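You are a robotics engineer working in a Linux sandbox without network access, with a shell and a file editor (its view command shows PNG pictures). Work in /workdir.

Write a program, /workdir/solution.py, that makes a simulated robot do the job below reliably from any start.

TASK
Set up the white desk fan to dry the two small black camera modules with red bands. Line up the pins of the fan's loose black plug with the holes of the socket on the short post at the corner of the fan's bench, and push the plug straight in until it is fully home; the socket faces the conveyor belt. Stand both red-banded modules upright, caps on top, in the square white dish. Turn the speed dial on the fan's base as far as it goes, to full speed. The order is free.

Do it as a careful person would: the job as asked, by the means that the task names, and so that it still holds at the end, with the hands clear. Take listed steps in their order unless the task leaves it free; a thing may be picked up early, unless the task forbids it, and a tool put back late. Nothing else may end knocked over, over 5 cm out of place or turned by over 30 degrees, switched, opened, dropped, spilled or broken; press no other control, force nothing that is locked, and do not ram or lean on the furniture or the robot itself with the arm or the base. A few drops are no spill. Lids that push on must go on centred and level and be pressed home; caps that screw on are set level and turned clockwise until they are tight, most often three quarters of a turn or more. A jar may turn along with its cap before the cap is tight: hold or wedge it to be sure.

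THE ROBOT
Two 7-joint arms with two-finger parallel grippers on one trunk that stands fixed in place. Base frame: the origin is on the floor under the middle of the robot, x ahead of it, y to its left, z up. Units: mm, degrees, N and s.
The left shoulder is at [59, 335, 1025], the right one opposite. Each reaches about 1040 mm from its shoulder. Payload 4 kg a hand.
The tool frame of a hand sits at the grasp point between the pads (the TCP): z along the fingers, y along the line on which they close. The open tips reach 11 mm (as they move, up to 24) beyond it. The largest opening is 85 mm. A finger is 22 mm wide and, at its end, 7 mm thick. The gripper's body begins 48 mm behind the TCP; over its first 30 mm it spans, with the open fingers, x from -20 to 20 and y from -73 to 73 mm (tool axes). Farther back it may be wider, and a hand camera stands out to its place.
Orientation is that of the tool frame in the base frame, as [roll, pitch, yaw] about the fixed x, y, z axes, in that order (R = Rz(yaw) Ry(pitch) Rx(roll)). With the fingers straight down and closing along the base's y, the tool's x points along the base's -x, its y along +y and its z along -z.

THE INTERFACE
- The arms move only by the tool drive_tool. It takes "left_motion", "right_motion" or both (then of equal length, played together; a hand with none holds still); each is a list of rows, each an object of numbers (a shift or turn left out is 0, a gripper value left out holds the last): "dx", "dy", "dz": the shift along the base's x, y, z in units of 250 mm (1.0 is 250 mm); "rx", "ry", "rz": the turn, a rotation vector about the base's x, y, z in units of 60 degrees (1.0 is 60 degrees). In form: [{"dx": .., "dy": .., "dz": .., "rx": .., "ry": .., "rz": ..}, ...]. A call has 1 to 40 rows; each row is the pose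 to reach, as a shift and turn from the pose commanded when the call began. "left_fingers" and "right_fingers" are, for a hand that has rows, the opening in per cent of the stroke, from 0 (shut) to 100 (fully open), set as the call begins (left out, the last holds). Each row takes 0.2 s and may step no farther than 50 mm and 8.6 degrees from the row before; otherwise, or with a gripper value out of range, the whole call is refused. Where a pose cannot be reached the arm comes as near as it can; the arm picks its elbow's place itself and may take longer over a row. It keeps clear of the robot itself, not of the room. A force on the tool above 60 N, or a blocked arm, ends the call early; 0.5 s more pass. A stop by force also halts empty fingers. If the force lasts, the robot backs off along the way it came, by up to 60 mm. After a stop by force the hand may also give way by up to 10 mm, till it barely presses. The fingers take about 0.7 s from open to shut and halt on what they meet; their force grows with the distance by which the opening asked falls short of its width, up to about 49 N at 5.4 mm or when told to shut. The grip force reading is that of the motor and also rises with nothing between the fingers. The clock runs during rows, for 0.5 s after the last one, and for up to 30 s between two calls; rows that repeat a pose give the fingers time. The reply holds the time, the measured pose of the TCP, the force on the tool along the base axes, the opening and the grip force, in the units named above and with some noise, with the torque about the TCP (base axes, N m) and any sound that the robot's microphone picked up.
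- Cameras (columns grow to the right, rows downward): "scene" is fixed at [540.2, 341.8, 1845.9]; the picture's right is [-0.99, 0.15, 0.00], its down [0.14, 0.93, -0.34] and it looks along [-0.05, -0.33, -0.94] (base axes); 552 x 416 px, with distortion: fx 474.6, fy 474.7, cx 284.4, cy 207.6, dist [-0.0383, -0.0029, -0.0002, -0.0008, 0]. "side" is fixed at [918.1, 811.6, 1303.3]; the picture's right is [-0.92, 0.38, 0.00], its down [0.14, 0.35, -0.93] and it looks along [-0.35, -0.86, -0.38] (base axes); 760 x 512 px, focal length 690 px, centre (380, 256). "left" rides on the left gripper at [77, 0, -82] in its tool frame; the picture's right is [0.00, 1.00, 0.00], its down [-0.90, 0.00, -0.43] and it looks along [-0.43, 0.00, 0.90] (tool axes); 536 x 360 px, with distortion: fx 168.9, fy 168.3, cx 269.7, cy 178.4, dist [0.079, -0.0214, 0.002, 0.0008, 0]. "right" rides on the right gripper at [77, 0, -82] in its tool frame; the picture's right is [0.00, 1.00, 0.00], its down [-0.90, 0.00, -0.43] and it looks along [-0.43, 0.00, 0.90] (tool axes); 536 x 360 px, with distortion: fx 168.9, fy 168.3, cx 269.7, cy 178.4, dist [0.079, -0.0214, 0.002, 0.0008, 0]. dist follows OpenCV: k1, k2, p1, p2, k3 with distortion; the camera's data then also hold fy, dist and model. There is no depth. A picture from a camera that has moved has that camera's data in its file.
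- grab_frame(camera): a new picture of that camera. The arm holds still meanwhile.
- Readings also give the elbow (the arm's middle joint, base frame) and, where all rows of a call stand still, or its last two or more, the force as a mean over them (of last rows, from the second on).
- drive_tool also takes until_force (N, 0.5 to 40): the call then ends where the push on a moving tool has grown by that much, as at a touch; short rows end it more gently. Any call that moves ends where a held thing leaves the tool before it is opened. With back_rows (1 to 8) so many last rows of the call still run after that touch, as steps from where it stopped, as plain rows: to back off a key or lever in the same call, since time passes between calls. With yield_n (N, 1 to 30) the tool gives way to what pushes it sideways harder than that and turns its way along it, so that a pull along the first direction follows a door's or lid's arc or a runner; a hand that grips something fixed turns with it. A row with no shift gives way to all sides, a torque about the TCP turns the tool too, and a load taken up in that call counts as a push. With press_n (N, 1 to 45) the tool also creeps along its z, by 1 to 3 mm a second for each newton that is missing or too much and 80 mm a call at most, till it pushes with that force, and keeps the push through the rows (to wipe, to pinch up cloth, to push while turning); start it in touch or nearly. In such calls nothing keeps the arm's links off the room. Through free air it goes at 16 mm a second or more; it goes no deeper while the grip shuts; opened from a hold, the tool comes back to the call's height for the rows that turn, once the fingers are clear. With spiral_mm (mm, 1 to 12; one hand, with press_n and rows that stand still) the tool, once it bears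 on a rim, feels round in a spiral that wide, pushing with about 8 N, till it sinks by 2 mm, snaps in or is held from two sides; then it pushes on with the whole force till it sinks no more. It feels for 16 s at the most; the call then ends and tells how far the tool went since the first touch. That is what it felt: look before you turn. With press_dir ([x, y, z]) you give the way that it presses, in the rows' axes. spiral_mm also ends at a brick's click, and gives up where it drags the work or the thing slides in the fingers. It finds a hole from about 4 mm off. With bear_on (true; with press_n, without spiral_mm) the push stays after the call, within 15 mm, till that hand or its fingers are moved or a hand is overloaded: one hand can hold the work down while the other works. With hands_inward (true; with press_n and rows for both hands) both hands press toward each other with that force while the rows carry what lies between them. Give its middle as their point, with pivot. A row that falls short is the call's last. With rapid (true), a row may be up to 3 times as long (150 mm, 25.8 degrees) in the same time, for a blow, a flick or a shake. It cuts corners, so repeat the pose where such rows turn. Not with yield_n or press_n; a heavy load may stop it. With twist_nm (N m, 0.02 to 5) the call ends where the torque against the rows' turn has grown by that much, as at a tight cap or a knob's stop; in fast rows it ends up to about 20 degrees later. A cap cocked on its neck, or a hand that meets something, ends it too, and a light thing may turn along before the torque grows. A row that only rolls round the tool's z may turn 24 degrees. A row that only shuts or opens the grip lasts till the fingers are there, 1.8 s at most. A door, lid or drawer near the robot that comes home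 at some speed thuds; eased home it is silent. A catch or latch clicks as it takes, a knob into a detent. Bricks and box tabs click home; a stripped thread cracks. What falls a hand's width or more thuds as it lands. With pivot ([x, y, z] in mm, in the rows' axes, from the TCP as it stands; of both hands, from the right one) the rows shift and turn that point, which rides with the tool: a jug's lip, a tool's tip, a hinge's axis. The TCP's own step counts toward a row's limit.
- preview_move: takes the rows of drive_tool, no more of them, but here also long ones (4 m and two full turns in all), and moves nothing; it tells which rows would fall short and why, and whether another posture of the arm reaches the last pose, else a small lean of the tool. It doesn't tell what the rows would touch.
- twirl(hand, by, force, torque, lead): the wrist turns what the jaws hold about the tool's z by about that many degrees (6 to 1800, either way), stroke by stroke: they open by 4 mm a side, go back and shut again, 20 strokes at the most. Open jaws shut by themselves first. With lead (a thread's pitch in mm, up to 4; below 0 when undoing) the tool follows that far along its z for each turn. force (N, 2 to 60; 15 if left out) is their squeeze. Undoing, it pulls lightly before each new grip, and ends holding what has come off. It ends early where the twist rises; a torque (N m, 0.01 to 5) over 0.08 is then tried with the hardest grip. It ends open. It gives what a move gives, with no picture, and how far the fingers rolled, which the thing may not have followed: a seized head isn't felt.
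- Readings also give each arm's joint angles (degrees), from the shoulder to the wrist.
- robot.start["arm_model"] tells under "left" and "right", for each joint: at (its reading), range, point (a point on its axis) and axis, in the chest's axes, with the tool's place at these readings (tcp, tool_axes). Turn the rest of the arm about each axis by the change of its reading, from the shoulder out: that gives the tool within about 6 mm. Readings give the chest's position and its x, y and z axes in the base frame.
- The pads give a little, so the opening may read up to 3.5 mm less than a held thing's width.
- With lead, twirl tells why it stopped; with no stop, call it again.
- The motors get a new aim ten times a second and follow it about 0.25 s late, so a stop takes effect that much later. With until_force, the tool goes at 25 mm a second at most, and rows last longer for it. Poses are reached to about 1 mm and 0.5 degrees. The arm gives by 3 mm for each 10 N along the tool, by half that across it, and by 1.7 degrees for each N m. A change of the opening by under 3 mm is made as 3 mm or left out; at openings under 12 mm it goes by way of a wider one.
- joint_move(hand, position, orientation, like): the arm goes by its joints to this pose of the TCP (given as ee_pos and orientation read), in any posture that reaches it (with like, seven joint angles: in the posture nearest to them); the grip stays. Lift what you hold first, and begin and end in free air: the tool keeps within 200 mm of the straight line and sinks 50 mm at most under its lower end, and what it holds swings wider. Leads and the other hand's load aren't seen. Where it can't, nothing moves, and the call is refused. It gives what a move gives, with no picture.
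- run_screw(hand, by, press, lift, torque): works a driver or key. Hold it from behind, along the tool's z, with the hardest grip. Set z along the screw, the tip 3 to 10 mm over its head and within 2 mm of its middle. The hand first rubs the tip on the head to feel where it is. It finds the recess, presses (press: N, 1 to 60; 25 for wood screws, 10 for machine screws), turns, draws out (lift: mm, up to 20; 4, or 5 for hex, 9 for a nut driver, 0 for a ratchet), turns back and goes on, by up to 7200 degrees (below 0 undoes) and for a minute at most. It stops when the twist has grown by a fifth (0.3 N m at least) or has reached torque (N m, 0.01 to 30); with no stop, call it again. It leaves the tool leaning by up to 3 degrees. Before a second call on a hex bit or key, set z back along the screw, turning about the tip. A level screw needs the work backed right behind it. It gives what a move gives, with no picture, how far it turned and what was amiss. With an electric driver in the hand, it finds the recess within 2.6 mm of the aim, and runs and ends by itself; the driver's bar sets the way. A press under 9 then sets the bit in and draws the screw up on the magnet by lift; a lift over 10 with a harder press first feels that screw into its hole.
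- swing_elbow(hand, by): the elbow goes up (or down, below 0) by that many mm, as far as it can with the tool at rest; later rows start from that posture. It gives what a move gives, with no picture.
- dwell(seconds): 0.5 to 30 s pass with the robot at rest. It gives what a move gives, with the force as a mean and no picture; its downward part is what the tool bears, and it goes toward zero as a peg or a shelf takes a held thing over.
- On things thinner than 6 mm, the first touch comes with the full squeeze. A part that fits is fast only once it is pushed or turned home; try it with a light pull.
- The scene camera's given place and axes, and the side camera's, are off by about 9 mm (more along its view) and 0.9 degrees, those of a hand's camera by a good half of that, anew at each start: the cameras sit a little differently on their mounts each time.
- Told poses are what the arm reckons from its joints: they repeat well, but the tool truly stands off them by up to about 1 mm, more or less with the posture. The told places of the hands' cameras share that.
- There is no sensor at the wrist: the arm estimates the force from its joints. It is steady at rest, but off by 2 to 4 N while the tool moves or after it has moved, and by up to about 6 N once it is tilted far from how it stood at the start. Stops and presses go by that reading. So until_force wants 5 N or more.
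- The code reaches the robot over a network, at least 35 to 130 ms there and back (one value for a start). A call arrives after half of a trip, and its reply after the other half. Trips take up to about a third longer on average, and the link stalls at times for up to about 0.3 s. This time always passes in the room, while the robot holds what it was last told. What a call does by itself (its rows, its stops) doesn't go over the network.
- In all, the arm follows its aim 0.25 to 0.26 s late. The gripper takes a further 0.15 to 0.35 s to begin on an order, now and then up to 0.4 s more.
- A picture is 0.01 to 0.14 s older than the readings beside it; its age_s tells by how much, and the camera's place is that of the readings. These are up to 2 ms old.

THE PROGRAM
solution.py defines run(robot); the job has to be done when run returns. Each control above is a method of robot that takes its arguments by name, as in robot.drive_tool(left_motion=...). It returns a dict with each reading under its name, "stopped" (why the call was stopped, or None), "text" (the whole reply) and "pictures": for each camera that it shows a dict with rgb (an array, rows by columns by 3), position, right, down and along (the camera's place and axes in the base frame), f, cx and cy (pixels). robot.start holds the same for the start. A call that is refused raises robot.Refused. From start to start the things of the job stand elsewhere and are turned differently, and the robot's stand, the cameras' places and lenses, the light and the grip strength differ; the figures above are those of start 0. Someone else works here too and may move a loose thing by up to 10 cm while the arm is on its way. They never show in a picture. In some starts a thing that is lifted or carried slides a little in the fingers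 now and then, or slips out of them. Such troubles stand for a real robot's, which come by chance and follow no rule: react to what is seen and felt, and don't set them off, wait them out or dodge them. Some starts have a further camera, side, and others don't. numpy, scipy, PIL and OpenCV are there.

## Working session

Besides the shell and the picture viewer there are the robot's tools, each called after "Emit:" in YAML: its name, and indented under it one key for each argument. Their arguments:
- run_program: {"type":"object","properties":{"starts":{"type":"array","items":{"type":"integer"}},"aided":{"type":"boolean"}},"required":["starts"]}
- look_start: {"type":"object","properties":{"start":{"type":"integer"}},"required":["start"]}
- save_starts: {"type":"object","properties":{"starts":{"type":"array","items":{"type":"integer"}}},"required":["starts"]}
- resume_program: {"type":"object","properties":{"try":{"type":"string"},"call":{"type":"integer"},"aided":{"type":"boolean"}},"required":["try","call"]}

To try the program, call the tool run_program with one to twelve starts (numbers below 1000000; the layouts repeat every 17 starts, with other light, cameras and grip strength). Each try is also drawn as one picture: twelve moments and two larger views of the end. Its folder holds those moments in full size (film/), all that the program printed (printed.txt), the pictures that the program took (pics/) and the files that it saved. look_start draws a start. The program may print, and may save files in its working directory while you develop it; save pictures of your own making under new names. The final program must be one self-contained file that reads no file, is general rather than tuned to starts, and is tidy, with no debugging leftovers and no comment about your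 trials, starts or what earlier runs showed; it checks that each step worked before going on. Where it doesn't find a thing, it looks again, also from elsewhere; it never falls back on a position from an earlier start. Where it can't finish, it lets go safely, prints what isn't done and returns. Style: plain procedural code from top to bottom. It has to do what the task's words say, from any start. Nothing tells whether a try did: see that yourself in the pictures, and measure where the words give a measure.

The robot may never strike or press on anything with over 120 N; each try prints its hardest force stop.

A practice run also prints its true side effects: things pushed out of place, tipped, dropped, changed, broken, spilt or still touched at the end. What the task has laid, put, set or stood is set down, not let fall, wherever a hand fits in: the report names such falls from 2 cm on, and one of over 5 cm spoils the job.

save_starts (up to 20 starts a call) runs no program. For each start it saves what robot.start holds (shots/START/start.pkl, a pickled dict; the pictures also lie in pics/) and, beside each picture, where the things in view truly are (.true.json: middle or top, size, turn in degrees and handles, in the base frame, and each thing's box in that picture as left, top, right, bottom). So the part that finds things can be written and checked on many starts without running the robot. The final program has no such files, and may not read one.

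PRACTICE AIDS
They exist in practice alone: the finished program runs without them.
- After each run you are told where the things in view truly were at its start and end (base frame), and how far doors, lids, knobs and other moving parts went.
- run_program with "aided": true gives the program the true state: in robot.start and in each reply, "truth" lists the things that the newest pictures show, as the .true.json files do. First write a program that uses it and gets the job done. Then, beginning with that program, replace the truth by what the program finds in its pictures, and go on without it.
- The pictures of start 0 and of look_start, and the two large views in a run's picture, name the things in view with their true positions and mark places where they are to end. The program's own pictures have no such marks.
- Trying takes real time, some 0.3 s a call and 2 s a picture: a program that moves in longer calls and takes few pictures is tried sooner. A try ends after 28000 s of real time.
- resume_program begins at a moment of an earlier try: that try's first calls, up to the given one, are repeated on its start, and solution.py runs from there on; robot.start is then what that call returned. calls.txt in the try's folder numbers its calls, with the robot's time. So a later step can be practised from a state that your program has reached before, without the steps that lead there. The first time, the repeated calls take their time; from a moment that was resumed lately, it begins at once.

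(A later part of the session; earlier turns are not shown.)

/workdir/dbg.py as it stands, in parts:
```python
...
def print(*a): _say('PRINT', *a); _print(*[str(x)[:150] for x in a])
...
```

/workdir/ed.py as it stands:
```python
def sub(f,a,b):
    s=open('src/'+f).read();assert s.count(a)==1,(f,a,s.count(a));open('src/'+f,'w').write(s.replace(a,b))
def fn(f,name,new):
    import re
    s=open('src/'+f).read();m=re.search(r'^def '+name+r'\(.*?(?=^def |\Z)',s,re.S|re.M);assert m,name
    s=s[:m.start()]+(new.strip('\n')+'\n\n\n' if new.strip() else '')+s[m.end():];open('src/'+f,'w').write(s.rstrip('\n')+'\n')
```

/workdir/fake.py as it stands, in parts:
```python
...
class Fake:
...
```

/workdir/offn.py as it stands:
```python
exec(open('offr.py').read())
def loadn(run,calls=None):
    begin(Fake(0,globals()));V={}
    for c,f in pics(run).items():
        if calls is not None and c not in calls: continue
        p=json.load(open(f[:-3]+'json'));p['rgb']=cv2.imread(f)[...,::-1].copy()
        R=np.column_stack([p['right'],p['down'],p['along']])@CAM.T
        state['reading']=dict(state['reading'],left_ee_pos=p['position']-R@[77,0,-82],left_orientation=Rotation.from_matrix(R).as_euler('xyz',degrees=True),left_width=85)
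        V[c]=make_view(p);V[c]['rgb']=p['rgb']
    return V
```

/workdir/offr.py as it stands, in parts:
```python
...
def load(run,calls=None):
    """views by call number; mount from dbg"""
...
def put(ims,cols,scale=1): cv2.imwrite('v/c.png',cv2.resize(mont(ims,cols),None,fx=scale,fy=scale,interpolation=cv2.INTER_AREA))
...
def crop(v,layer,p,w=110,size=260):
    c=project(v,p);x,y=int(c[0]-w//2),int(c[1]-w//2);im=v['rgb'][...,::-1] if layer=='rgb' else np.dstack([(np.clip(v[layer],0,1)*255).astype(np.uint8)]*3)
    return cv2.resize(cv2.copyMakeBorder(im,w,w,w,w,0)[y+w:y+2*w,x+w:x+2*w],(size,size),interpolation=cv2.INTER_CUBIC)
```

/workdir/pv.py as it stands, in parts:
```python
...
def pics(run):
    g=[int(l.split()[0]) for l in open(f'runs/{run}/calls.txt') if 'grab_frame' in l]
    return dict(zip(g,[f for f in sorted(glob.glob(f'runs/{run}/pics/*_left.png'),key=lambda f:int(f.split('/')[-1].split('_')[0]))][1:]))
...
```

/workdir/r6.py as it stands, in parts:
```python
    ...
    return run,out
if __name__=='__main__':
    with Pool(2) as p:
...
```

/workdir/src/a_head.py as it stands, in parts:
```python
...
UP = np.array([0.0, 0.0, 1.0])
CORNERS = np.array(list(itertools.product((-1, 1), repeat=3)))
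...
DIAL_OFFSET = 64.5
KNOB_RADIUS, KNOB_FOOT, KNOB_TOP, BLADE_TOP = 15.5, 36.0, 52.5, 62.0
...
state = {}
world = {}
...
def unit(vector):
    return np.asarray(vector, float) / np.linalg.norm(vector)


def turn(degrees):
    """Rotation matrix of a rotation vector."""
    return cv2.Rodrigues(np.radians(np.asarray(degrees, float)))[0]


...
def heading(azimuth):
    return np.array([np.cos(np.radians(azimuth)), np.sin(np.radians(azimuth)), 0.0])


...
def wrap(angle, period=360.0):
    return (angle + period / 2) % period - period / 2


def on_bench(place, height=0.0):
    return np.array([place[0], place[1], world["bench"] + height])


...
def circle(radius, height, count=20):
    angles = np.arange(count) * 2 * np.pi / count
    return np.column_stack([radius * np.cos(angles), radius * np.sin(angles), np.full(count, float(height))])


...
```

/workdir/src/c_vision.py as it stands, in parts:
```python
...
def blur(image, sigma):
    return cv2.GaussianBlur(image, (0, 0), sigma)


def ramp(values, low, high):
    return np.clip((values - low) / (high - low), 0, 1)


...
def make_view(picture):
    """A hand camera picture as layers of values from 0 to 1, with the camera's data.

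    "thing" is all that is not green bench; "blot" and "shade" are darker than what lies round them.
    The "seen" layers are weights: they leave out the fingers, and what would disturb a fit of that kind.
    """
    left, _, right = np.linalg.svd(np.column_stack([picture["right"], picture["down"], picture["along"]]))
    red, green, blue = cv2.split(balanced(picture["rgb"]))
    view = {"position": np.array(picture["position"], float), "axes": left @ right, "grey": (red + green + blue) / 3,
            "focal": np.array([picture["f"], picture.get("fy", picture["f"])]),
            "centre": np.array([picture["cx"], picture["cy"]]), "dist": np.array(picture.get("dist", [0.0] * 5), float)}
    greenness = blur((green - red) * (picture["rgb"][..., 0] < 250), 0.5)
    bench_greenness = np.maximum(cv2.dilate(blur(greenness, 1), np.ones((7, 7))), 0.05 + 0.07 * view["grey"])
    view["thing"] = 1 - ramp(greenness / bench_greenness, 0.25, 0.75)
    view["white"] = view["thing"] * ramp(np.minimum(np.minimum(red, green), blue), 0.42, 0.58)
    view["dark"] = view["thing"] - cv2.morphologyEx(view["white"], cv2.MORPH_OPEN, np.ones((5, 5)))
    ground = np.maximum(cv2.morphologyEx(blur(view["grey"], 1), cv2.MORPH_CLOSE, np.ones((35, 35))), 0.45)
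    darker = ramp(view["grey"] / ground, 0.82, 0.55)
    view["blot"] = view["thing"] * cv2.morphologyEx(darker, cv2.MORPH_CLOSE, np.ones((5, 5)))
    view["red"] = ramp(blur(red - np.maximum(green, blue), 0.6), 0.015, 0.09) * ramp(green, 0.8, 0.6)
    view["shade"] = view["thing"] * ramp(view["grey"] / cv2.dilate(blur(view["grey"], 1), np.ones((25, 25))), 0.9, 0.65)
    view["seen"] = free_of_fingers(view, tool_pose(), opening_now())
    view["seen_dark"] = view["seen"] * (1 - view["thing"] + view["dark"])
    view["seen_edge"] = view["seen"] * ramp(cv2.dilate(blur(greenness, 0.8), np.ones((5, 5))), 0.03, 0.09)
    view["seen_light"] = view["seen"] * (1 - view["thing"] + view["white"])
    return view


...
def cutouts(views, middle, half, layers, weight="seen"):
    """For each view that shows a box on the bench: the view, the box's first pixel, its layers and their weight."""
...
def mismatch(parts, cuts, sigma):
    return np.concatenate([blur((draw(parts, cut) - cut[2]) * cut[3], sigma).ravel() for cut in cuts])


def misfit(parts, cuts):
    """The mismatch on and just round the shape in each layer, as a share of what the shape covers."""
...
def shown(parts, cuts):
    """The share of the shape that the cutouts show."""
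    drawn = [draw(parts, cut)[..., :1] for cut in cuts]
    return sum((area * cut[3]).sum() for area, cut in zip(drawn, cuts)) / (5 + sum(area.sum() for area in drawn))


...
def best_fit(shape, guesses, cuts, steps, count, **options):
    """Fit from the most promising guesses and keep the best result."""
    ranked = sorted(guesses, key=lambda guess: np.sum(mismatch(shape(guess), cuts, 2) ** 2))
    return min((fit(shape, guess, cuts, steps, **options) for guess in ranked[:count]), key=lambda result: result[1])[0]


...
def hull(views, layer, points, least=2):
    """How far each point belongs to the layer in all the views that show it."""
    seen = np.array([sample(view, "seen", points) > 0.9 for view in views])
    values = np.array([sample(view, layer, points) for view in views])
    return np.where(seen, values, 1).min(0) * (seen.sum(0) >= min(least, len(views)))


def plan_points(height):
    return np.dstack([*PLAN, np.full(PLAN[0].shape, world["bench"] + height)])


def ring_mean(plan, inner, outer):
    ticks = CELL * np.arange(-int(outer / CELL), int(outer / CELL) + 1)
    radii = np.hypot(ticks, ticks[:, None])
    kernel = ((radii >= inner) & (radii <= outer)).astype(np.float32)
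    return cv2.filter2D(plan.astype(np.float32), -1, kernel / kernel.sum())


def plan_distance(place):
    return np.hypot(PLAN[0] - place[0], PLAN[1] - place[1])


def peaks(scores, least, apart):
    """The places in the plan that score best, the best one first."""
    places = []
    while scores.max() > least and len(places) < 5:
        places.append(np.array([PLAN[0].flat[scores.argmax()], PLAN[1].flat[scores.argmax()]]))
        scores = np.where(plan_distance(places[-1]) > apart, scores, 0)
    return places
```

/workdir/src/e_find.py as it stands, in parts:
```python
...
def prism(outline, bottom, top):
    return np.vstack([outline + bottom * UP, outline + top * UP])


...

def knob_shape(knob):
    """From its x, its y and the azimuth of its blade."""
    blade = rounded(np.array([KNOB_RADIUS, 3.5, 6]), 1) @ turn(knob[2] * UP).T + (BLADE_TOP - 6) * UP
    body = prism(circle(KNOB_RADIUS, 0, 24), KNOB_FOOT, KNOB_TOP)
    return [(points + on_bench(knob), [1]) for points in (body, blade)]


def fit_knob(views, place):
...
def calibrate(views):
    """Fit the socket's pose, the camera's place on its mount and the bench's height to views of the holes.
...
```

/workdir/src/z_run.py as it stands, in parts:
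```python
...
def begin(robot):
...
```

```bash
cd /workdir && cat > kset.py <<'E'
exec(open('offn.py').read())
import os
runs=[r for r in sorted(os.listdir('runs')) if r[:3] in ('019','023','027','036','028','029','035','025','030','034')]
seen=set();D=[]
for run in runs:
    s=int(run.split('start')[1])
    T=Fake(s%17,globals()).start['truth']
    so=np.array([t for t in T if t['name']=='socket'][0]['centre']);d=so[:2]+[317.5,-132]
    P=pics(run)
    if not P or min(P)>10: continue
    dial=[]
    for c,f in P.items():
        p=json.load(open(f[:-3]+'json'));v=np.r_[d,812]-p['position']
        if np.linalg.norm(v)<380 and unit(v)@p['along']>0.93: dial.append((c,np.linalg.norm(v),unit(v)@p['along']))
    early=[c for c in P if c<26]
    V=loadn(run,early+[c for c,_,_ in dial])
    world['fan']=d-64.5*heading(20)[:2]
    n=calibrate([V[c] for c in early])
    lines=open(f'runs/{run}/calls.txt').read().splitlines()
    if n<5: print(run,'nocal');continue
    groups=[]
    for c,r,a in dial:
        if c<22: continue
        if groups and c-groups[-1][-1]<=5 and len(groups[-1])<2 and r>190 and a>.96 and not any('drive_tool' in l for l in lines[groups[-1][-1]:c]): groups[-1].append(c)
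        else: groups.append([c])
    print(run,groups,len(lines))
    for g in groups:
        # turned if a long run of drive_tool calls came right before
        before=[l for l in lines[max(0,g[0]-45):g[0]]]
        D.append(dict(run=run,g=g,dial=d,mount=state['mount'].copy(),bench=world['bench'],n=len(lines),
            cams=[{k:V[c][k] for k in('position','axes','focal','centre','dist')} for c in g],files=[P[c] for c in g]))
pickle.dump(D,open('kset.pkl','wb'))
E
python kset.py 2>&1 | tail -75
```

```text
019_start14 [[25], [169], [175], [178], [207, 209]] 228
019_start15 [[26], [146, 148], [151], [200, 202]] 221
019_start3 [[22, 27], [148, 153], [156], [185, 187], [189, 191]] 211
019_start38 [[22, 27], [513, 515], [518], [547, 549]] 721
019_start8 [[22, 27], [147, 152], [155], [184, 186]] 205
023_start18 [[22, 27], [369, 374], [377], [406, 408]] 529
023_start20 [[22, 27], [153, 158], [161], [190, 192]] 211
023_start22 nocal
023_start25 [[22, 27], [147, 152], [155], [184, 186]] 204
023_start26 [[27], [226, 231], [234], [263, 265]] 284
023_start28 [[22, 27], [195, 200], [203], [236, 238]] 257
023_start31 nocal
023_start38 [[22, 27], [783, 788], [791], [820, 822]] 936
025_start33 [[22, 27], [152, 154], [157], [186, 188]] 206
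025_start34 nocal
025_start35 [[22, 27], [151, 156], [159], [188, 190]] 208
025_start36 [[26], [153, 156], [159], [196, 199]] 218
025_start41 [[26], [143], [149], [152], [181, 183]] 202
025_start46 [[22, 27], [181, 183], [186], [215, 217]] 234
025_start47 [[25], [370, 375], [378], [407, 409]] 540
025_start55 [[22, 27], [189, 191], [194], [223, 225]] 243
027_start37 [[22, 27], [150, 155], [158], [191, 193]] 213
027_start39 [[25], [149, 152], [155], [188, 191]] 210
027_start40 [[22, 27], [176, 181], [184], [213, 215]] 233
027_start42 [[25], [145, 150], [153], [182, 184]] 201
027_start43 [[26], [160, 165], [168], [197, 199]] 218
027_start44 [[22, 27], [151, 153], [156], [185, 187]] 205
027_start45 [[22, 27], [149, 154], [157], [190, 192]] 212
027_start47 nocal
027_start48 [[26], [170, 172], [175], [204, 206]] 225
027_start49 [[25], [149, 151], [154], [195, 197]] 215
027_start58 nocal
027_start64 nocal
028_start0 nocal
028_start1 [[26], [271, 276], [279], [308, 310]] 328
028_start13 [[26], [242, 247], [250], [279, 281]] 301
028_start2 [[26], [229, 232], [235], [268, 271]] 290
028_start3 [[22, 27], [501], [507], [510], [539, 541], [543, 545]] 730
028_start4 nocal
028_start7 nocal
028_start9 [[23], [29], [373, 375], [378], [407, 409]] 426
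029_start0 [[25]] 172
029_start12 [[22, 27]] 147
029_start15 [[26]] 124
029_start3 [[22, 27]] 257
029_start5 [[26]] 126
029_start8 [[22, 27]] 167
030_start0 [[25]] 164
030_start14 [[25]] 127
030_start2 [[26]] 119
030_start4 [[22, 27]] 300
030_start9 [[23], [29]] 118
034_start20 [[22, 27]] 104
034_start26 [[26]] 100
034_start34 nocal
034_start49 [[26]] 101
035_start1 [[26]] 239
035_start10 [[22, 27]] 294
035_start11 [[22, 27]] 297
035_start12 [[22, 27]] 303
035_start13 [[26]] 246
035_start16 [[22, 27]] 419
035_start6 [[22, 27]] 302
036_start100 [[26], [156, 158], [161], [202, 204]] 224
036_start101 [[22, 27], [162, 164], [167], [196, 198]] 218
036_start102 [[25], [190, 195], [198], [227, 229]] 249
036_start103 [[22, 27], [196, 201], [204], [233, 235]] 255
036_start104 [[26], [154, 157], [160], [193, 196]] 217
036_start105 [[22, 27], [29, 32], [35, 37], [56, 59], [61, 64], [236, 241], [243, 245], [249, 251], [254, 256], [258, 260], [264, 266], [269, 271], [273, 275], [279, 281], [284, 286], [288, 290], [294, 296]] 320
036_start106 nocal
036_start107 [[26], [154, 157], [160], [197, 200]] 221
036_start108 [[26], [155, 160], [163], [192, 194]] 213
036_start109 nocal
036_start110 [[22, 27], [155, 160], [163], [192, 194]] 214
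036_start111 [[27], [203, 208], [211], [240, 242]] 263
```

```bash
cd /workdir && cat > kset.py <<'E'
exec(open('offn.py').read())
import os
runs=[r for r in sorted(os.listdir('runs')) if r[:3] in ('019','023','027','036','028','029','035','025','030','034','015')]
D=[];done=set()
for run in runs[::-1]:
    s=int(run.split('start')[1])
    T=Fake(s%17,globals()).start['truth']
    so=np.array([t for t in T if t['name']=='socket'][0]['centre']);d=so[:2]+[317.5,-132]
    P=pics(run)
    if not P or min(P)>10: continue
    C=list(P);J={c:json.load(open(f[:-3]+'json')) for c,f in P.items()}
    def aims(c,p):
        v=p-J[c]['position'];return np.linalg.norm(v),unit(v)@J[c]['along']
    sock=[c for c in C[:14] if aims(c,so)[0]<300 and aims(c,so)[1]>.97]
    first=[c for c in C if c>sock[-1]][:2]
    lines=open(f'runs/{run}/calls.txt').read().splitlines()
    strokes=[i for i in range(len(lines)-14) if all('drive_tool' in l for l in lines[i:i+14])]
    groups=[(first,0)]
    for c in C:
        if c in strokes and aims(c,np.r_[d,812])[0]<220:
            k=C.index(c);groups+=[(C[k-2:k],0),([c],0),(C[k+1:k+3],120)];break
    if s==105: groups+=[([32,35],0),([35,37],0),([56,59],0),([61,64],0),([236,241],0),([243,245],0),([249,251],0)]
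    if (s,len(groups)>1) in done or (s,True) in done: continue
    done.add((s,len(groups)>1))
    V=loadn(run,sock+sum([g for g,_ in groups],[]))
    world['fan']=d-64.5*heading(20)[:2]
    n=calibrate([V[c] for c in sock])
    if n<5: print(run,'nocal');continue
    print(run,[g for g,_ in groups],end=' | ')
    for g,t in groups:
        if len(g)<1: continue
        D.append(dict(run=run,g=g,turned=t,dial=d,mount=state['mount'].copy(),bench=world['bench'],
            views=[{k:(V[c][k].astype(np.float16) if k in('seen','grey','thing','white') else V[c][k]) for k in('position','axes','focal','centre','dist','seen','grey','thing','white','rgb')} for c in g]))
pickle.dump(D,open('kset.pkl','wb'));print(len(D))
E
python kset.py 2>&1 | tail -c 1500; ls -la kset.pkl
cat > kl.py <<'E'
exec(open('offn.py').read())
D=pickle.load(open('kset.pkl','rb'));begin(Fake(0,globals()))
for e in D:
    for v in e['views']:
        for k in('seen','grey','thing','white'): v[k]=v[k].astype(np.float32)
def use(e):
    state['mount']=e['mount'];world['bench']=e['bench'];world['fan']=e['dial']-64.5*heading(20)[:2]
E
cat > t1.py <<'E'
exec(open('kl.py').read())
ims=[]
for e in [e for e in D if e['turned']==120][:30]:
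    use(e);ims+=[crop(v,'rgb',on_bench(e['dial'],50),36,125) for v in e['views']]
put(ims,10)
E
python t1.py
```

```text
[20, 25], [145, 150], [153], [182, 184]] | 027_start40 [[22, 27], [176, 181], [184], [213, 215]] | 027_start39 [[20, 25], [149, 152], [155], [188, 191]] | 027_start37 [[22, 27], [150, 155], [158], [191, 193]] | 025_start55 [[22, 27], [189, 191], [194], [223, 225]] | 025_start46 [[22, 27], [181, 183], [186], [215, 217]] | 025_start41 [[21, 26], [143, 149], [152], [181, 183]] | 025_start36 [[21, 26], [153, 156], [159], [196, 199]] | 025_start35 [[22, 27], [151, 156], [159], [188, 190]] | 025_start34 [[20, 25], [152, 157], [160], [189, 191]] | 025_start33 [[22, 27], [152, 154], [157], [186, 188]] | 023_start38 [[22, 27], [783, 788], [791], [820, 822]] | 023_start31 [[20, 25], [225, 231], [234], [263, 265]] | 023_start28 [[22, 27], [195, 200], [203], [236, 238]] | 023_start26 [[21, 27], [226, 231], [234], [263, 265]] | 023_start25 [[22, 27], [147, 152], [155], [184, 186]] | 023_start22 [[21, 25], [147, 150], [153], [186, 189]] | 023_start20 [[22, 27], [153, 158], [161], [190, 192]] | 023_start18 [[22, 27], [369, 374], [377], [406, 408]] | 019_start8 [[22, 27], [147, 152], [155], [184, 186]] | 019_start15 [[21, 26], [146, 148], [151], [200, 202]] | 019_start14 [[20, 25], [169, 175], [178], [207, 209]] | 019_start12 [[22, 27], [207, 213], [216], [245, 247]] | 019_start11 [[22, 27], [168, 173], [176], [209, 211]] | 015_start6 [[22, 27], [139, 141], [144], [173, 175]] | 015_start5 [[21, 26], [180, 183], [186], [223, 226]] | 015_start10 [[22, 27], [148, 150], [153], [182, 184]] | 244
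-rw-r--r-- 1 agent agent 920897201 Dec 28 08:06 kset.pkl
```

View /workdir/v/c.png

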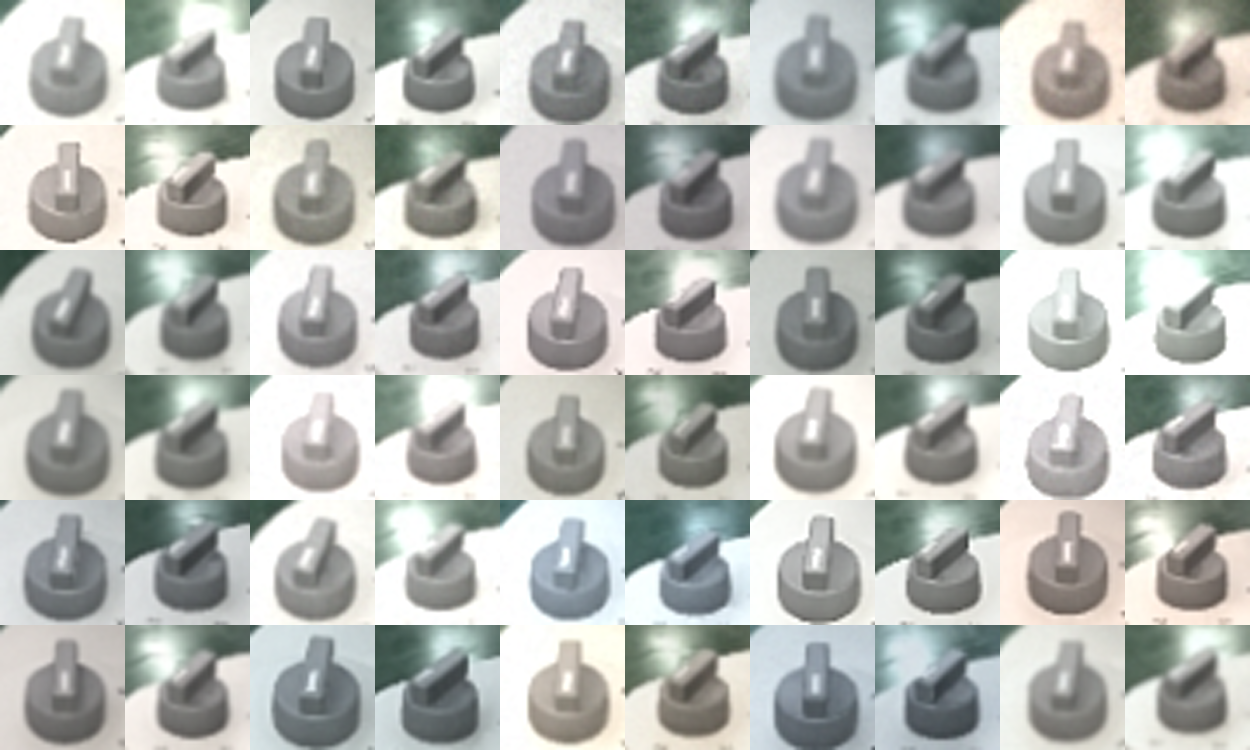

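```bash
cd /workdir && cat > t2.py <<'E'
exec(open('kl.py').read())
def layer(v,mode):
    if mode==0: return v["thing"] * ramp(v["grey"] / cv2.dilate(blur(v["grey"], 1), np.ones((25, 25))), 0.9, 0.65)
    return v["thing"] * ramp(v["grey"] / cv2.dilate(blur(v["grey"], 1), np.ones((35, 35))), 0.97, 0.3)
def shape2(knob):
    blade = (CORNERS[::2] * [KNOB_RADIUS, 3.5, 0]) @ turn(knob[2] * UP).T
    body = circle(KNOB_RADIUS, 0, 24)
    faces = [prism(body, KNOB_FOOT, KNOB_TOP), body + KNOB_TOP * UP, prism(blade, KNOB_TOP, BLADE_TOP), blade + BLADE_TOP * UP]
    return [(points + on_bench(knob), [tone]) for points, tone in zip(faces, knob[3:])]
def fit2(views,place):
    cuts = cutouts(views, on_bench(place, KNOB_TOP), [26, 26, 18], ["shade"])
    dark=np.mean([np.percentile(c[2],90) for c in cuts])
    tones=dark*np.array([1,.65,1,.5])
    knob = best_fit(shape2, [np.r_[place[:2], azimuth,tones] for azimuth in range(0, 180, 15)], cuts, [0.6, 0.6, 2]+[.03]*4, 3,sigmas=(2,.7))
    err=np.sum(mismatch(shape2(knob),cuts,.8)**2)/np.sum(mismatch([],cuts,.8)**2)
    return knob,err
def fit1(views,place):
    cuts = cutouts(views, on_bench(place, KNOB_TOP), [26, 26, 18], ["shade"])
    knob = best_fit(knob_shape, [np.r_[place[:2], azimuth] for azimuth in range(0, 180, 15)], cuts, [0.6, 0.6, 2], 4)
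    return knob,misfit(knob_shape(knob), cuts)[0]
if __name__=='__main__':
  mode=int(sys.argv[1]);R=[];rng=np.random.default_rng(0);t=time.time()
  for e in D:
    use(e)
    for v in e['views']: v['shade']=layer(v,mode)
    k,m=(fit2 if mode else fit1)(e['views'],e['dial']+rng.normal(size=2)*2.5)
    R.append(np.r_[len(e['g']),e['turned'],k[:2]-e['dial'],wrap(20-e['turned']-k[2],180),m,k[3:]])
  R=np.array(R);print(time.time()-t)
  for n,tu in((2,0),(2,120),(1,0)):
    r=R[(R[:,0]==n)&(R[:,1]==tu)];print(n,tu,len(r));print(np.percentile(r[:,2:],[0,5,50,95,100],axis=0))
  for e,r in zip(D,R):
    if len(e['g'])==2 and abs(r[4])>6: print(e['run'],e['g'],r)
E
python t2.py 0 > o0.txt & python t2.py 1 > o1.txt; wait; cat o0.txt o1.txt
```

```text
35.287686824798584
2 0 136
[[-18.13  -2.95 -78.03   0.03]
 [ -1.44  -2.06 -14.31   0.03]
 [ -0.16  -0.17   3.93   0.05]
 [  0.93   1.36   9.38   0.25]
 [  1.6   15.12  75.54   0.75]]
2 120 54
[[-31.1   -1.09  -3.87   0.05]
 [ -2.54  -0.27  -3.04   0.06]
 [ -0.93   0.76  -0.69   0.07]
 [  0.25   2.48   1.99   0.16]
 [  1.1   47.53   3.23   0.31]]
1 0 54
[[-30.55  -2.86 -83.52   0.03]
 [ -1.69  -1.51 -14.33   0.03]
 [ -0.34  -0.14   3.54   0.04]
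 [  0.64   1.45  12.6    0.09]
 [  1.46  45.72  15.08   0.12]]
036_start111 [21, 27] [ 2.    0.   -0.75 -1.57  6.79  0.07]
036_start110 [22, 27] [ 2.    0.    0.32 -2.07  7.77  0.04]
036_start108 [21, 26] [ 2.    0.   -0.01 -2.07 10.87  0.06]
036_start105 [22, 27] [  2.     0.     0.15  -0.97 -78.03   0.26]
036_start105 [32, 35] [  2.     0.    -0.05  -0.38 -16.71   0.24]
036_start105 [35, 37] [  2.     0.    -0.21  -1.32 -74.74   0.27]
036_start105 [56, 59] [  2.     0.     0.23  -1.37 -76.51   0.32]
036_start105 [61, 64] [ 2.    0.    1.03 -1.94 74.16  0.2 ]
036_start105 [236, 241] [  2.     0.    -0.1   -0.37 -61.6    0.38]
036_start105 [243, 245] [ 2.    0.    0.29 -1.06 73.72  0.29]
036_start105 [249, 251] [  2.     0.    -0.14  -1.15 -57.27   0.28]
036_start104 [21, 26] [ 2.    0.    0.36 -0.22  9.35  0.05]
036_start104 [154, 157] [2.   0.   0.13 0.06 7.59 0.05]
036_start102 [20, 25] [ 2.    0.    0.9  -1.3   9.31  0.06]
036_start100 [21, 26] [ 2.    0.   -0.5  -1.47 12.79  0.04]
035_start16 [22, 27] [ 2.    0.   -0.25 -0.46  8.02  0.04]
035_start11 [22, 27] [ 2.    0.   -1.06 -0.85  9.17  0.05]
035_start10 [22, 27] [ 2.    0.   -0.    0.15  7.82  0.04]
035_start1 [21, 26] [ 2.    0.    0.03 -2.57  6.61  0.05]
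034_start49 [21, 26] [ 2.    0.   -0.03 -0.35 -7.18  0.1 ]
034_start34 [20, 25] [ 2.    0.    0.12 -0.79  8.68  0.05]
034_start26 [20, 26] [2.   0.   0.32 0.24 7.05 0.04]
030_start9 [23, 29] [ 2.    0.   -1.22  0.23  8.31  0.05]
030_start4 [22, 27] [2.   0.   0.16 0.61 6.71 0.04]
030_start2 [21, 26] [ 2.    0.   -0.41 -0.45  8.17  0.04]
030_start14 [20, 25] [ 2.    0.    0.3  -0.27  6.44  0.05]
030_start0 [20, 25] [ 2.    0.    1.6  -1.81  7.58  0.04]
029_start5 [21, 26] [ 2.    0.   -0.47 -0.15  6.41  0.04]
029_start3 [22, 27] [  2.     0.    -0.41   1.37 -13.1    0.17]
028_start4 [22, 27] [ 2.    0.    0.09 -0.    6.54  0.04]
028_start3 [22, 27] [  2.     0.    -0.06   1.2  -13.95   0.15]
028_start2 [21, 26] [ 2.    0.   -0.11 -0.3   8.12  0.04]
028_start13 [21, 26] [ 2.    0.   -0.13 -1.11  7.33  0.06]
027_start64 [20, 25] [ 2.    0.    0.31 -0.35  8.31  0.05]
027_start58 [20, 25] [ 2.    0.    0.73 -0.81  7.57  0.05]
027_start58 [146, 152] [2.   0.   0.14 0.14 6.36 0.04]
027_start45 [22, 27] [ 2.    0.   -0.49 -2.07  7.59  0.04]
027_start44 [22, 27] [ 2.    0.   -0.34  0.4   6.24  0.04]
027_start43 [20, 26] [2.   0.   0.12 1.41 7.3  0.04]
027_start42 [20, 25] [ 2.    0.   -0.06 -2.28  6.14  0.05]
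027_start39 [20, 25] [ 2.    0.    0.21 -2.95  8.72  0.05]
027_start39 [149, 152] [ 2.    0.   -0.49 -0.76  6.47  0.03]
025_start55 [22, 27] [ 2.    0.   -0.26  0.3  10.32  0.05]
025_start46 [22, 27] [ 2.    0.   -0.64 -0.73  8.21  0.04]
025_start41 [21, 26] [ 2.    0.    1.51 -2.09  8.29  0.05]
025_start34 [20, 25] [ 2.    0.    0.44 -0.88  9.5   0.05]
023_start38 [22, 27] [ 2.    0.    0.68 -0.88  8.56  0.05]
023_start38 [783, 788] [  2.     0.   -18.13  15.12  75.54   0.75]
023_start31 [20, 25] [ 2.    0.    0.38 -1.74  9.    0.04]
023_start28 [22, 27] [  2.     0.    -0.68   0.26 -15.38   0.08]
023_start26 [21, 27] [ 2.    0.    0.6  -0.26  6.85  0.04]
023_start25 [22, 27] [ 2.    0.   -0.05 -1.07  6.17  0.05]
023_start22 [21, 25] [ 2.    0.   -0.25 -1.07  6.36  0.04]
023_start18 [22, 27] [ 2.    0.    1.53 -1.3   7.29  0.06]
019_start15 [146, 148] [ 2.    0.   -0.88 -0.51  6.53  0.04]
015_start5 [21, 26] [ 2.    0.   -0.42 -0.18  6.37  0.04]
59.42611837387085
2 0 136
[[-25.97  -2.94  -5.58   0.04   0.35   0.19  -0.12  -0.1 ]
 [ -1.6   -2.08  -4.32   0.04   0.45   0.33   0.57   0.02]
 [ -0.16  -0.47   0.66   0.07   0.73   0.62   0.82   0.39]
 [  0.76   0.91   5.75   0.12   0.82   0.71   0.92   0.49]
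 [  1.63  29.75   8.68   0.31   0.86   0.76   0.95   1.07]]
2 120 54
[[-28.96  -1.62  -4.89   0.05   0.52   0.23   0.64  -0.3 ]
 [ -2.31  -1.13  -3.8    0.06   0.58   0.35   0.72   0.16]
 [ -0.88   0.11  -1.62   0.09   0.71   0.5    0.85   0.38]
 [  0.39   1.7    0.37   0.14   0.82   0.56   0.96   0.44]
 [  1.03  42.9    0.87   0.16   0.84   0.59   1.07   0.46]]
1 0 54
[[-27.37  -2.72  -3.44   0.07   0.51  -0.08  -0.08  -0.03]
 [ -1.67  -1.51  -2.69   0.12   0.58   0.48   0.72   0.15]
 [ -0.3   -0.28   0.55   0.23   0.72   0.62   0.82   0.38]
 [  0.61   1.06   7.96   0.31   0.79   0.71   0.91   0.46]
 [  1.5   16.53  74.81   0.36   0.86   0.79   0.96   0.52]]
036_start108 [21, 26] [ 2.    0.   -0.05 -2.14  8.01  0.09  0.73  0.66  0.79  0.47]
036_start100 [21, 26] [ 2.    0.   -0.54 -1.39  7.27  0.07  0.76  0.7   0.83  0.5 ]
023_start38 [783, 788] [  2.     0.   -25.97  29.75   7.     0.31   0.35   0.69  -0.12  -0.1 ]
023_start18 [22, 27] [ 2.    0.    1.26 -0.21  8.68  0.13  0.79  0.76  0.87  1.07]
019_start8 [22, 27] [ 2.    0.   -0.06 -0.11  6.25  0.06  0.85  0.74  0.93  0.49]
```

```bash
cd /workdir && python - <<'E'
from ed import sub, fn
sub('c_vision.py','''    view["shade"] = view["thing"] * ramp(view["grey"] / cv2.dilate(blur(view["grey"], 1), np.ones((25, 25))), 0.9, 0.65)
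''','''    view["shade"] = view["thing"] * ramp(view["grey"] / cv2.dilate(blur(view["grey"], 1), np.ones((41, 41))), 0.97, 0.3)
''')
fn('e_find.py','knob_shape','''
def knob_shape(knob):
    """From its x, its y, the azimuth of its blade, and the shades of the sides and tops of its body and blade."""
    body, blade = circle(KNOB_RADIUS, 0, 24), (CORNERS[::2] * [KNOB_RADIUS, 3.5, 0]) @ turn(knob[2] * UP).T
    faces = prism(body, KNOB_FOOT, KNOB_TOP), body + KNOB_TOP * UP, prism(blade, KNOB_TOP, BLADE_TOP), blade + BLADE_TOP * UP
    return [(points + on_bench(knob), [shade]) for points, shade in zip(faces, knob[3:])]
''')
E
cat > t3.py <<'E'
exec(open('kl.py').read())
def fit3(views,place):
    cuts = cutouts(views, on_bench(place, KNOB_TOP), [26, 26, 18], ["shade"])
    if not cuts: return None
    shades = np.mean([np.percentile(cut[2], 90) for cut in cuts]) * np.array([1, 0.65, 1, 0.5])
    guesses = [np.r_[place[:2], azimuth, shades] for azimuth in range(0, 180, 15)]
    knob = best_fit(knob_shape, guesses, cuts, [0.6, 0.6, 2] + [0.03] * 4, 3, sigmas=(2, 0.7))
    return np.r_[knob,misfit(knob_shape(knob),cuts)[0],shown(knob_shape(knob),cuts)]
R=[];F=[];rng=np.random.default_rng(0)
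part=int(sys.argv[1])
for e in D:
    if e['run']=='023_start38' and e['g'][0]>100: continue
    use(e)
    for v in e['views']: v['shade']=v["thing"] * ramp(v["grey"] / cv2.dilate(blur(v["grey"], 1), np.ones((41, 41))), 0.97, 0.3)
    shade = hull(e['views'], "shade", plan_points(KNOB_TOP - 6))
    scores = (ring_mean(shade, 0, 13) - ring_mean(shade, 24, 32)) * (abs(plan_distance(world["fan"]) - DIAL_OFFSET) < 12)
    P=peaks(scores,0.05,30)
    if part==0:
        p=P[0] if len(e['g'])==2 else e['dial']+rng.normal(size=2)
        k=fit3(e['views'],p)
        R.append(np.r_[len(e['g']),e['turned'],k[:2]-e['dial'],wrap(20-e['turned']-k[2],180),k[3:],scores.max(),np.linalg.norm(p-e['dial'])])
        if len(e['g'])==2 and (abs(R[-1][4])>7 or R[-1][-1]>8): print(e['run'],e['g'],R[-1])
    else:
        for p in [p for p in P if np.linalg.norm(p-e['dial'])>30][:1] if len(e['g'])==2 else [e['dial']+40*heading(rng.uniform(0,360))[:2]]:
            k=fit3(e['views'],p)
            if k is not None and np.linalg.norm(k[:2]-e['dial'])>5: F.append(np.r_[len(e['g']),k[3:],np.linalg.norm(k[:2]-e['dial'])])
if part==0:
  R=np.array(R)
  for n,tu in((2,0),(2,120),(1,0)):
    r=R[(R[:,0]==n)&(R[:,1]==tu)];print(n,tu,len(r));print(np.percentile(r[:,2:],[0,5,50,95,100],axis=0))
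else:
  F=np.array(F);print(len(F));print(F[(F[:,1]>.2)&(F[:,5]<.2)])
E
python t3.py 0 > o0.txt & python t3.py 1 > o1.txt; wait; cat o0.txt o1.txt
```

```text
036_start111 [240, 242] [  2.   120.    -1.1   -0.75  -2.12   0.59   0.4    0.72   0.24   0.04   0.99   0.5    9.12]
036_start110 [22, 27] [  2.     0.     0.3   -2.77 -79.45   0.75   0.8    0.67   0.51   0.09   0.99   0.61  11.88]
036_start110 [192, 194] [  2.   120.    -0.06  -0.04   0.88   0.73   0.52   0.84   0.38   0.03   0.99   0.58  10.11]
036_start109 [193, 195] [  2.   120.    -1.68   2.08  -1.1    0.76   0.56   0.87   0.41   0.04   0.99   0.62   8.73]
036_start107 [197, 200] [  2.   120.    -1.67   1.2   -2.11   0.68   0.48   0.83   0.38   0.04   0.99   0.57  10.59]
036_start106 [20, 25] [ 2.    0.    0.66 -2.6   1.73  0.61  0.46  0.73  0.24  0.05  0.99  0.49  8.14]
036_start106 [223, 225] [  2.   120.    -1.33  -0.45  -3.5    0.63   0.41   0.76   0.3    0.04   0.99   0.51  10.11]
036_start105 [35, 37] [  2.     0.     0.18  -2.   -72.83   0.39   0.43   0.37   0.21   0.11   0.98   0.37   5.22]
036_start105 [61, 64] [ 2.    0.    1.49 -2.67 76.09  0.5   0.52  0.51  0.22  0.1   0.98  0.43 13.31]
036_start105 [243, 245] [2.   0.   0.28 0.28 2.89 0.4  0.2  0.56 0.01 0.07 0.98 0.36 9.18]
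036_start105 [249, 251] [ 2.    0.    0.01 -1.05 -6.45  0.37  0.27  0.56 -0.05  0.05  0.98  0.36  8.14]
036_start103 [22, 27] [ 2.    0.   -1.76 -1.13  1.97  0.71  0.58  0.79  0.39  0.04  0.99  0.54  8.14]
036_start103 [233, 235] [  2.   120.    -2.77   0.71  -0.48   0.68   0.49   0.82   0.37   0.04   0.99   0.56  10.97]
036_start102 [20, 25] [ 2.    0.    0.63 -1.2   1.86  0.72  0.63  0.78  0.5   0.05  0.99  0.53 11.41]
036_start102 [227, 229] [  2.   120.    -0.25  -0.29  -1.3    0.69   0.51   0.82   0.42   0.03   0.99   0.55   8.02]
036_start101 [196, 198] [  2.   120.    -0.2   -0.38   0.59   0.68   0.41   0.81   0.27   0.03   0.99   0.57  10.11]
036_start100 [21, 26] [ 2.    0.   -0.61 -1.35  3.06  0.77  0.71  0.84  0.49  0.04  0.99  0.64  9.34]
036_start100 [202, 204] [  2.   120.    -1.65   0.12  -1.87   0.75   0.55   0.87   0.43   0.04   0.99   0.62   9.66]
035_start16 [22, 27] [ 2.    0.   -0.27 -0.7   5.21  0.74  0.59  0.84  0.4   0.03  0.99  0.6   8.14]
035_start11 [22, 27] [ 2.    0.   -0.99 -1.45  3.19  0.69  0.58  0.78  0.3   0.03  0.99  0.59  8.14]
029_start5 [21, 26] [ 2.    0.   -0.57 -0.13  3.25  0.78  0.65  0.86  0.46  0.04  0.99  0.63  8.38]
029_start15 [21, 26] [ 2.    0.   -0.23 -1.24 -5.03  0.78  0.63  0.86  0.46  0.04  0.99  0.61  9.34]
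028_start9 [407, 409] [  2.   120.    -1.28  -0.58  -2.07   0.71   0.46   0.84   0.32   0.03   0.99   0.58   9.12]
028_start7 [752, 754] [  2.   120.    -0.23  -0.15  -1.25   0.7    0.43   0.83   0.26   0.03   0.99   0.56   8.02]
028_start3 [539, 541] [  2.   120.    -0.44  -0.06  -1.53   0.52   0.23   0.64   0.06   0.05   0.99   0.42  10.11]
028_start13 [279, 281] [  2.   120.    -1.04  -1.65  -5.45   0.55   0.3    0.74   0.14   0.05   0.99   0.45   8.73]
028_start1 [308, 310] [  2.   120.    -0.65   0.12   0.93   0.66   0.44   0.76   0.34   0.03   0.99   0.52  10.11]
028_start0 [575, 577] [  2.   120.     0.57  -1.22  -1.6    0.68   0.43   0.83   0.3    0.04   0.99   0.56   8.02]
027_start64 [194, 196] [  2.   120.    -0.51   0.4   -2.99   0.58   0.34   0.77   0.19   0.05   0.99   0.42  11.54]
027_start58 [20, 25] [ 2.    0.    0.57 -0.64  2.66  0.78  0.62  0.86  0.49  0.04  0.99  0.61  8.9 ]
027_start58 [184, 186] [  2.   120.    -0.46  -0.24  -1.08   0.74   0.56   0.87   0.44   0.04   0.99   0.58   8.02]
027_start49 [195, 197] [  2.   120.     0.27  -0.08  -2.56   0.62   0.43   0.77   0.27   0.04   0.99   0.53   9.66]
027_start48 [21, 26] [  2.     0.    -2.68  -0.33 -84.93   0.71   0.74   0.62   0.4    0.08   0.99   0.58   7.02]
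027_start48 [204, 206] [  2.   120.    -2.23   0.99  -2.36   0.65   0.44   0.79   0.31   0.05   0.99   0.53   8.73]
027_start47 [183, 185] [  2.   120.    -0.85  -0.29  -0.94   0.68   0.45   0.81   0.32   0.03   0.99   0.54   8.73]
027_start45 [22, 27] [  2.     0.    -0.55  -2.54 -77.78   0.77   0.81   0.67   0.54   0.09   0.99   0.59  11.88]
027_start43 [20, 26] [ 2.    0.    0.41  1.02 77.96  0.81  0.83  0.73  0.51  0.09  0.99  0.66  7.5 ]
027_start43 [197, 199] [  2.   120.    -0.26   1.4   -1.92   0.77   0.6    0.89   0.44   0.04   0.99   0.63   9.12]
027_start42 [182, 184] [  2.   120.    -0.99  -0.2   -2.51   0.68   0.45   0.84   0.33   0.04   0.99   0.55  10.11]
027_start40 [213, 215] [  2.   120.    -0.97   2.05  -2.23   0.82   0.53   0.9    0.42   0.05   0.99   0.66  10.11]
027_start39 [20, 25] [ 2.    0.    0.1  -2.95  4.84  0.73  0.63  0.8   0.49  0.05  0.99  0.59  8.38]
027_start37 [191, 193] [  2.   120.    -1.51   0.71  -0.9    0.78   0.51   0.86   0.35   0.04   0.99   0.62  10.11]
025_start55 [22, 27] [  2.     0.    -0.07  -0.79 -77.48   0.67   0.73   0.58   0.42   0.08   0.99   0.54   9.18]
025_start55 [223, 225] [  2.   120.    -2.12   0.47  -3.66   0.62   0.37   0.73   0.23   0.04   0.99   0.52  10.97]
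025_start46 [22, 27] [ 2.    0.   -0.86 -0.58 -0.79  0.82  0.7   0.88  0.47  0.04  0.99  0.66  8.14]
025_start46 [215, 217] [  2.   120.    -2.2    0.31  -3.24   0.8    0.56   0.92   0.46   0.05   0.99   0.6   10.11]
025_start41 [21, 26] [ 2.    0.    1.58 -2.17  4.94  0.78  0.61  0.88  0.45  0.04  0.99  0.64 11.41]
025_start41 [181, 183] [  2.   120.     0.88  -0.75  -2.34   0.75   0.54   0.88   0.39   0.05   0.99   0.64   8.02]
025_start35 [188, 190] [  2.   120.     0.08   0.28  -0.94   0.67   0.45   0.8    0.29   0.04   0.99   0.56  10.11]
025_start34 [189, 191] [  2.   120.    -0.25  -0.47  -2.     0.72   0.53   0.86   0.42   0.04   0.99   0.6    8.02]
025_start33 [186, 188] [  2.   120.    -0.37   0.57  -2.9    0.69   0.46   0.82   0.36   0.04   0.99   0.58  10.11]
023_start31 [20, 25] [ 2.    0.    0.05 -1.3   1.76  0.8   0.68  0.88  0.55  0.04  0.99  0.65 11.41]
023_start31 [263, 265] [  2.   120.    -1.03   0.58  -0.27   0.76   0.54   0.88   0.42   0.04   0.99   0.59   8.73]
023_start26 [21, 27] [ 2.    0.    0.61 -0.16  2.9   0.81  0.68  0.89  0.5   0.04  0.99  0.66 10.06]
023_start26 [263, 265] [  2.   120.    -0.08   0.46  -1.81   0.77   0.53   0.89   0.4    0.03   0.99   0.64   9.12]
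023_start22 [186, 189] [  2.   120.    -1.06   0.48  -2.72   0.69   0.48   0.85   0.33   0.04   0.99   0.56  10.59]
023_start20 [190, 192] [  2.   120.    -1.3    1.65  -1.24   0.75   0.53   0.86   0.38   0.04   0.99   0.62  10.11]
023_start18 [22, 27] [ 2.    0.    1.53 -1.4  -0.9   0.83  0.76  0.9   0.59  0.05  0.99  0.67  9.18]
019_start8 [184, 186] [  2.   120.    -1.08   1.43  -3.07   0.83   0.56   0.92   0.45   0.06   0.99   0.69  10.11]
019_start15 [21, 26] [ 2.    0.   -0.22 -0.65 -2.78  0.78  0.65  0.86  0.44  0.04  0.99  0.62  9.34]
019_start15 [146, 148] [  2.     0.    -0.89  -1.64 -74.81   0.79   0.84   0.73   0.46   0.09   0.99   0.64  12.26]
019_start14 [207, 209] [  2.   120.    -1.36   0.95  -1.64   0.77   0.57   0.9    0.42   0.05   0.99   0.64   8.73]
019_start11 [22, 27] [ 2.    0.   -0.78 -1.56  0.88  0.7   0.54  0.79  0.31  0.03  0.99  0.59  8.14]
015_start6 [173, 175] [  2.   120.    -2.66   1.7   -2.64   0.84   0.56   0.94   0.45   0.06   0.99   0.67  10.97]
015_start5 [21, 26] [ 2.    0.   -0.56 -0.09  2.85  0.78  0.65  0.85  0.49  0.04  0.99  0.63  8.38]
015_start10 [182, 184] [  2.   120.    -0.66   0.52  -1.94   0.73   0.51   0.86   0.42   0.04   0.99   0.57  10.11]
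2 0 135
[[ -2.68  -2.95 -84.93   0.35   0.19   0.37  -0.05   0.02   0.98   0.25   0.5 ]
 [ -1.52  -2.28  -5.56   0.49   0.41   0.58   0.07   0.03   0.98   0.43   1.12]
 [ -0.22  -0.5    0.29   0.73   0.62   0.82   0.4    0.04   0.99   0.61   3.35]
 [  0.82   0.84   4.87   0.83   0.75   0.92   0.51   0.08   0.99   0.71  10.47]
 [  1.59   1.37  77.96   0.86   0.84   0.95   0.59   0.11   0.99   0.74  13.31]]
2 120 53
[[-2.77 -1.65 -5.45  0.52  0.23  0.64  0.06  0.03  0.99  0.42  6.95]
 [-2.21 -1.06 -3.56  0.59  0.36  0.73  0.21  0.03  0.99  0.47  7.02]
 [-0.81  0.03 -1.87  0.71  0.51  0.84  0.39  0.04  0.99  0.57  8.73]
 [ 0.39  1.67  0.7   0.83  0.56  0.92  0.45  0.05  0.99  0.66 10.97]
 [ 0.92  2.08  1.05  0.84  0.6   1.06  0.47  0.06  0.99  0.69 11.54]]
1 0 53
[[-2.13 -2.78 -4.25  0.51  0.44  0.67  0.08  0.02  0.99  0.54  0.18]
 [-1.38 -1.49 -3.27  0.58  0.49  0.73  0.21  0.02  0.99  0.58  0.42]
 [-0.31 -0.27  0.11  0.72  0.63  0.83  0.39  0.03  0.99  0.65  1.18]
 [ 0.66  1.05  4.33  0.79  0.72  0.91  0.48  0.04  0.99  0.71  2.27]
 [ 1.44  2.34 11.48  0.87  0.79  0.96  0.55  0.04  0.99  0.76  2.44]]
234
[[  1.     0.89   0.69  -0.09  -0.03   0.1    0.91  52.48]
 [  1.     0.99   0.63  -0.17  -0.02   0.11   0.97  52.14]
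 [  1.     0.64   1.06   0.45  -0.06   0.04   0.99   9.59]
 [  1.     0.49   0.59   0.81  -0.08   0.08   0.97   9.97]
 [  2.     0.45   0.42   0.44   0.51   0.19   0.99 159.13]
 [  1.     0.3    0.27   0.3    0.32   0.12   0.96  44.02]
 [  1.     0.63   1.07   0.5   -0.13   0.04   0.99   9.59]
 [  1.     0.77   0.2    0.22   0.31   0.13   0.79  48.03]
 [  1.     0.69   1.07   0.55  -0.13   0.04   0.99   9.94]
 [  1.     0.62   0.89   0.24  -0.48   0.04   0.98  15.03]
 [  1.     1.1    0.73   0.07  -0.1    0.09   0.89  52.92]
 [  1.     0.68   0.25  -0.08  -0.     0.14   0.98  24.35]
 [  1.     0.25   0.35   1.27   0.84   0.11   0.95  62.5 ]
 [  1.     0.49   0.77  -0.46  -0.33   0.05   0.98  16.02]
 [  1.     0.68   0.14   0.16   0.29   0.14   0.86  49.79]
 [  1.     0.75   0.64   0.65  -0.1    0.16   0.74  59.57]
 [  1.     0.61   0.64   0.91  -0.21   0.08   0.98   7.74]
 [  1.     0.27   0.29   0.27   0.27   0.14   0.98  45.03]
 [  1.     0.83   0.68   1.24   0.39   0.16   0.65  59.77]
 [  1.     0.73   0.8    1.21  -0.11   0.07   0.99   9.62]
 [  1.     0.66   0.68   1.02  -0.41   0.08   0.99  10.51]
 [  1.     0.86   0.67   0.56   0.3    0.17   0.7   61.46]
 [  1.     0.9    0.74   0.55  -0.06   0.14   0.89  55.46]
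 [  1.     0.66   0.73   1.09  -0.1    0.08   0.99  11.63]
 [  1.     0.9    0.59   0.2    0.28   0.11   0.67  53.39]
 [  1.     0.85   0.72   0.66   0.65   0.18   0.99  65.34]
 [  1.     0.78   0.7    0.28   0.11   0.15   0.91  54.11]
 [  1.     0.63   1.21   0.58  -0.15   0.04   0.98   8.78]
 [  1.     0.61   0.22   0.28   0.32   0.18   0.98  46.95]
 [  1.     0.83   1.43   2.94   0.77   0.15   1.    64.31]
 [  1.     0.3    0.29   0.36   0.42   0.09   0.97  64.  ]
 [  1.     0.89   0.74   0.76   0.57   0.14   0.98  65.46]
 [  1.     0.85   0.71   0.7    0.41   0.17   0.86  57.87]
 [  1.     0.81   0.92   1.62  -0.19   0.05   0.98   9.86]
 [  1.     0.82   0.84   0.76   0.63   0.15   0.83  64.87]
 [  1.     0.82   0.37   0.86  -0.21   0.15   0.76  53.27]
 [  1.     0.62   0.92   0.52  -0.11   0.05   0.99   9.93]
 [  1.     0.93   0.35   0.69  -0.29   0.13   0.99  20.18]
 [  1.     0.78   0.84   0.71   0.56   0.17   0.93  65.47]
 [  1.     0.66   0.66   0.88  -0.12   0.06   0.98   9.18]]
```

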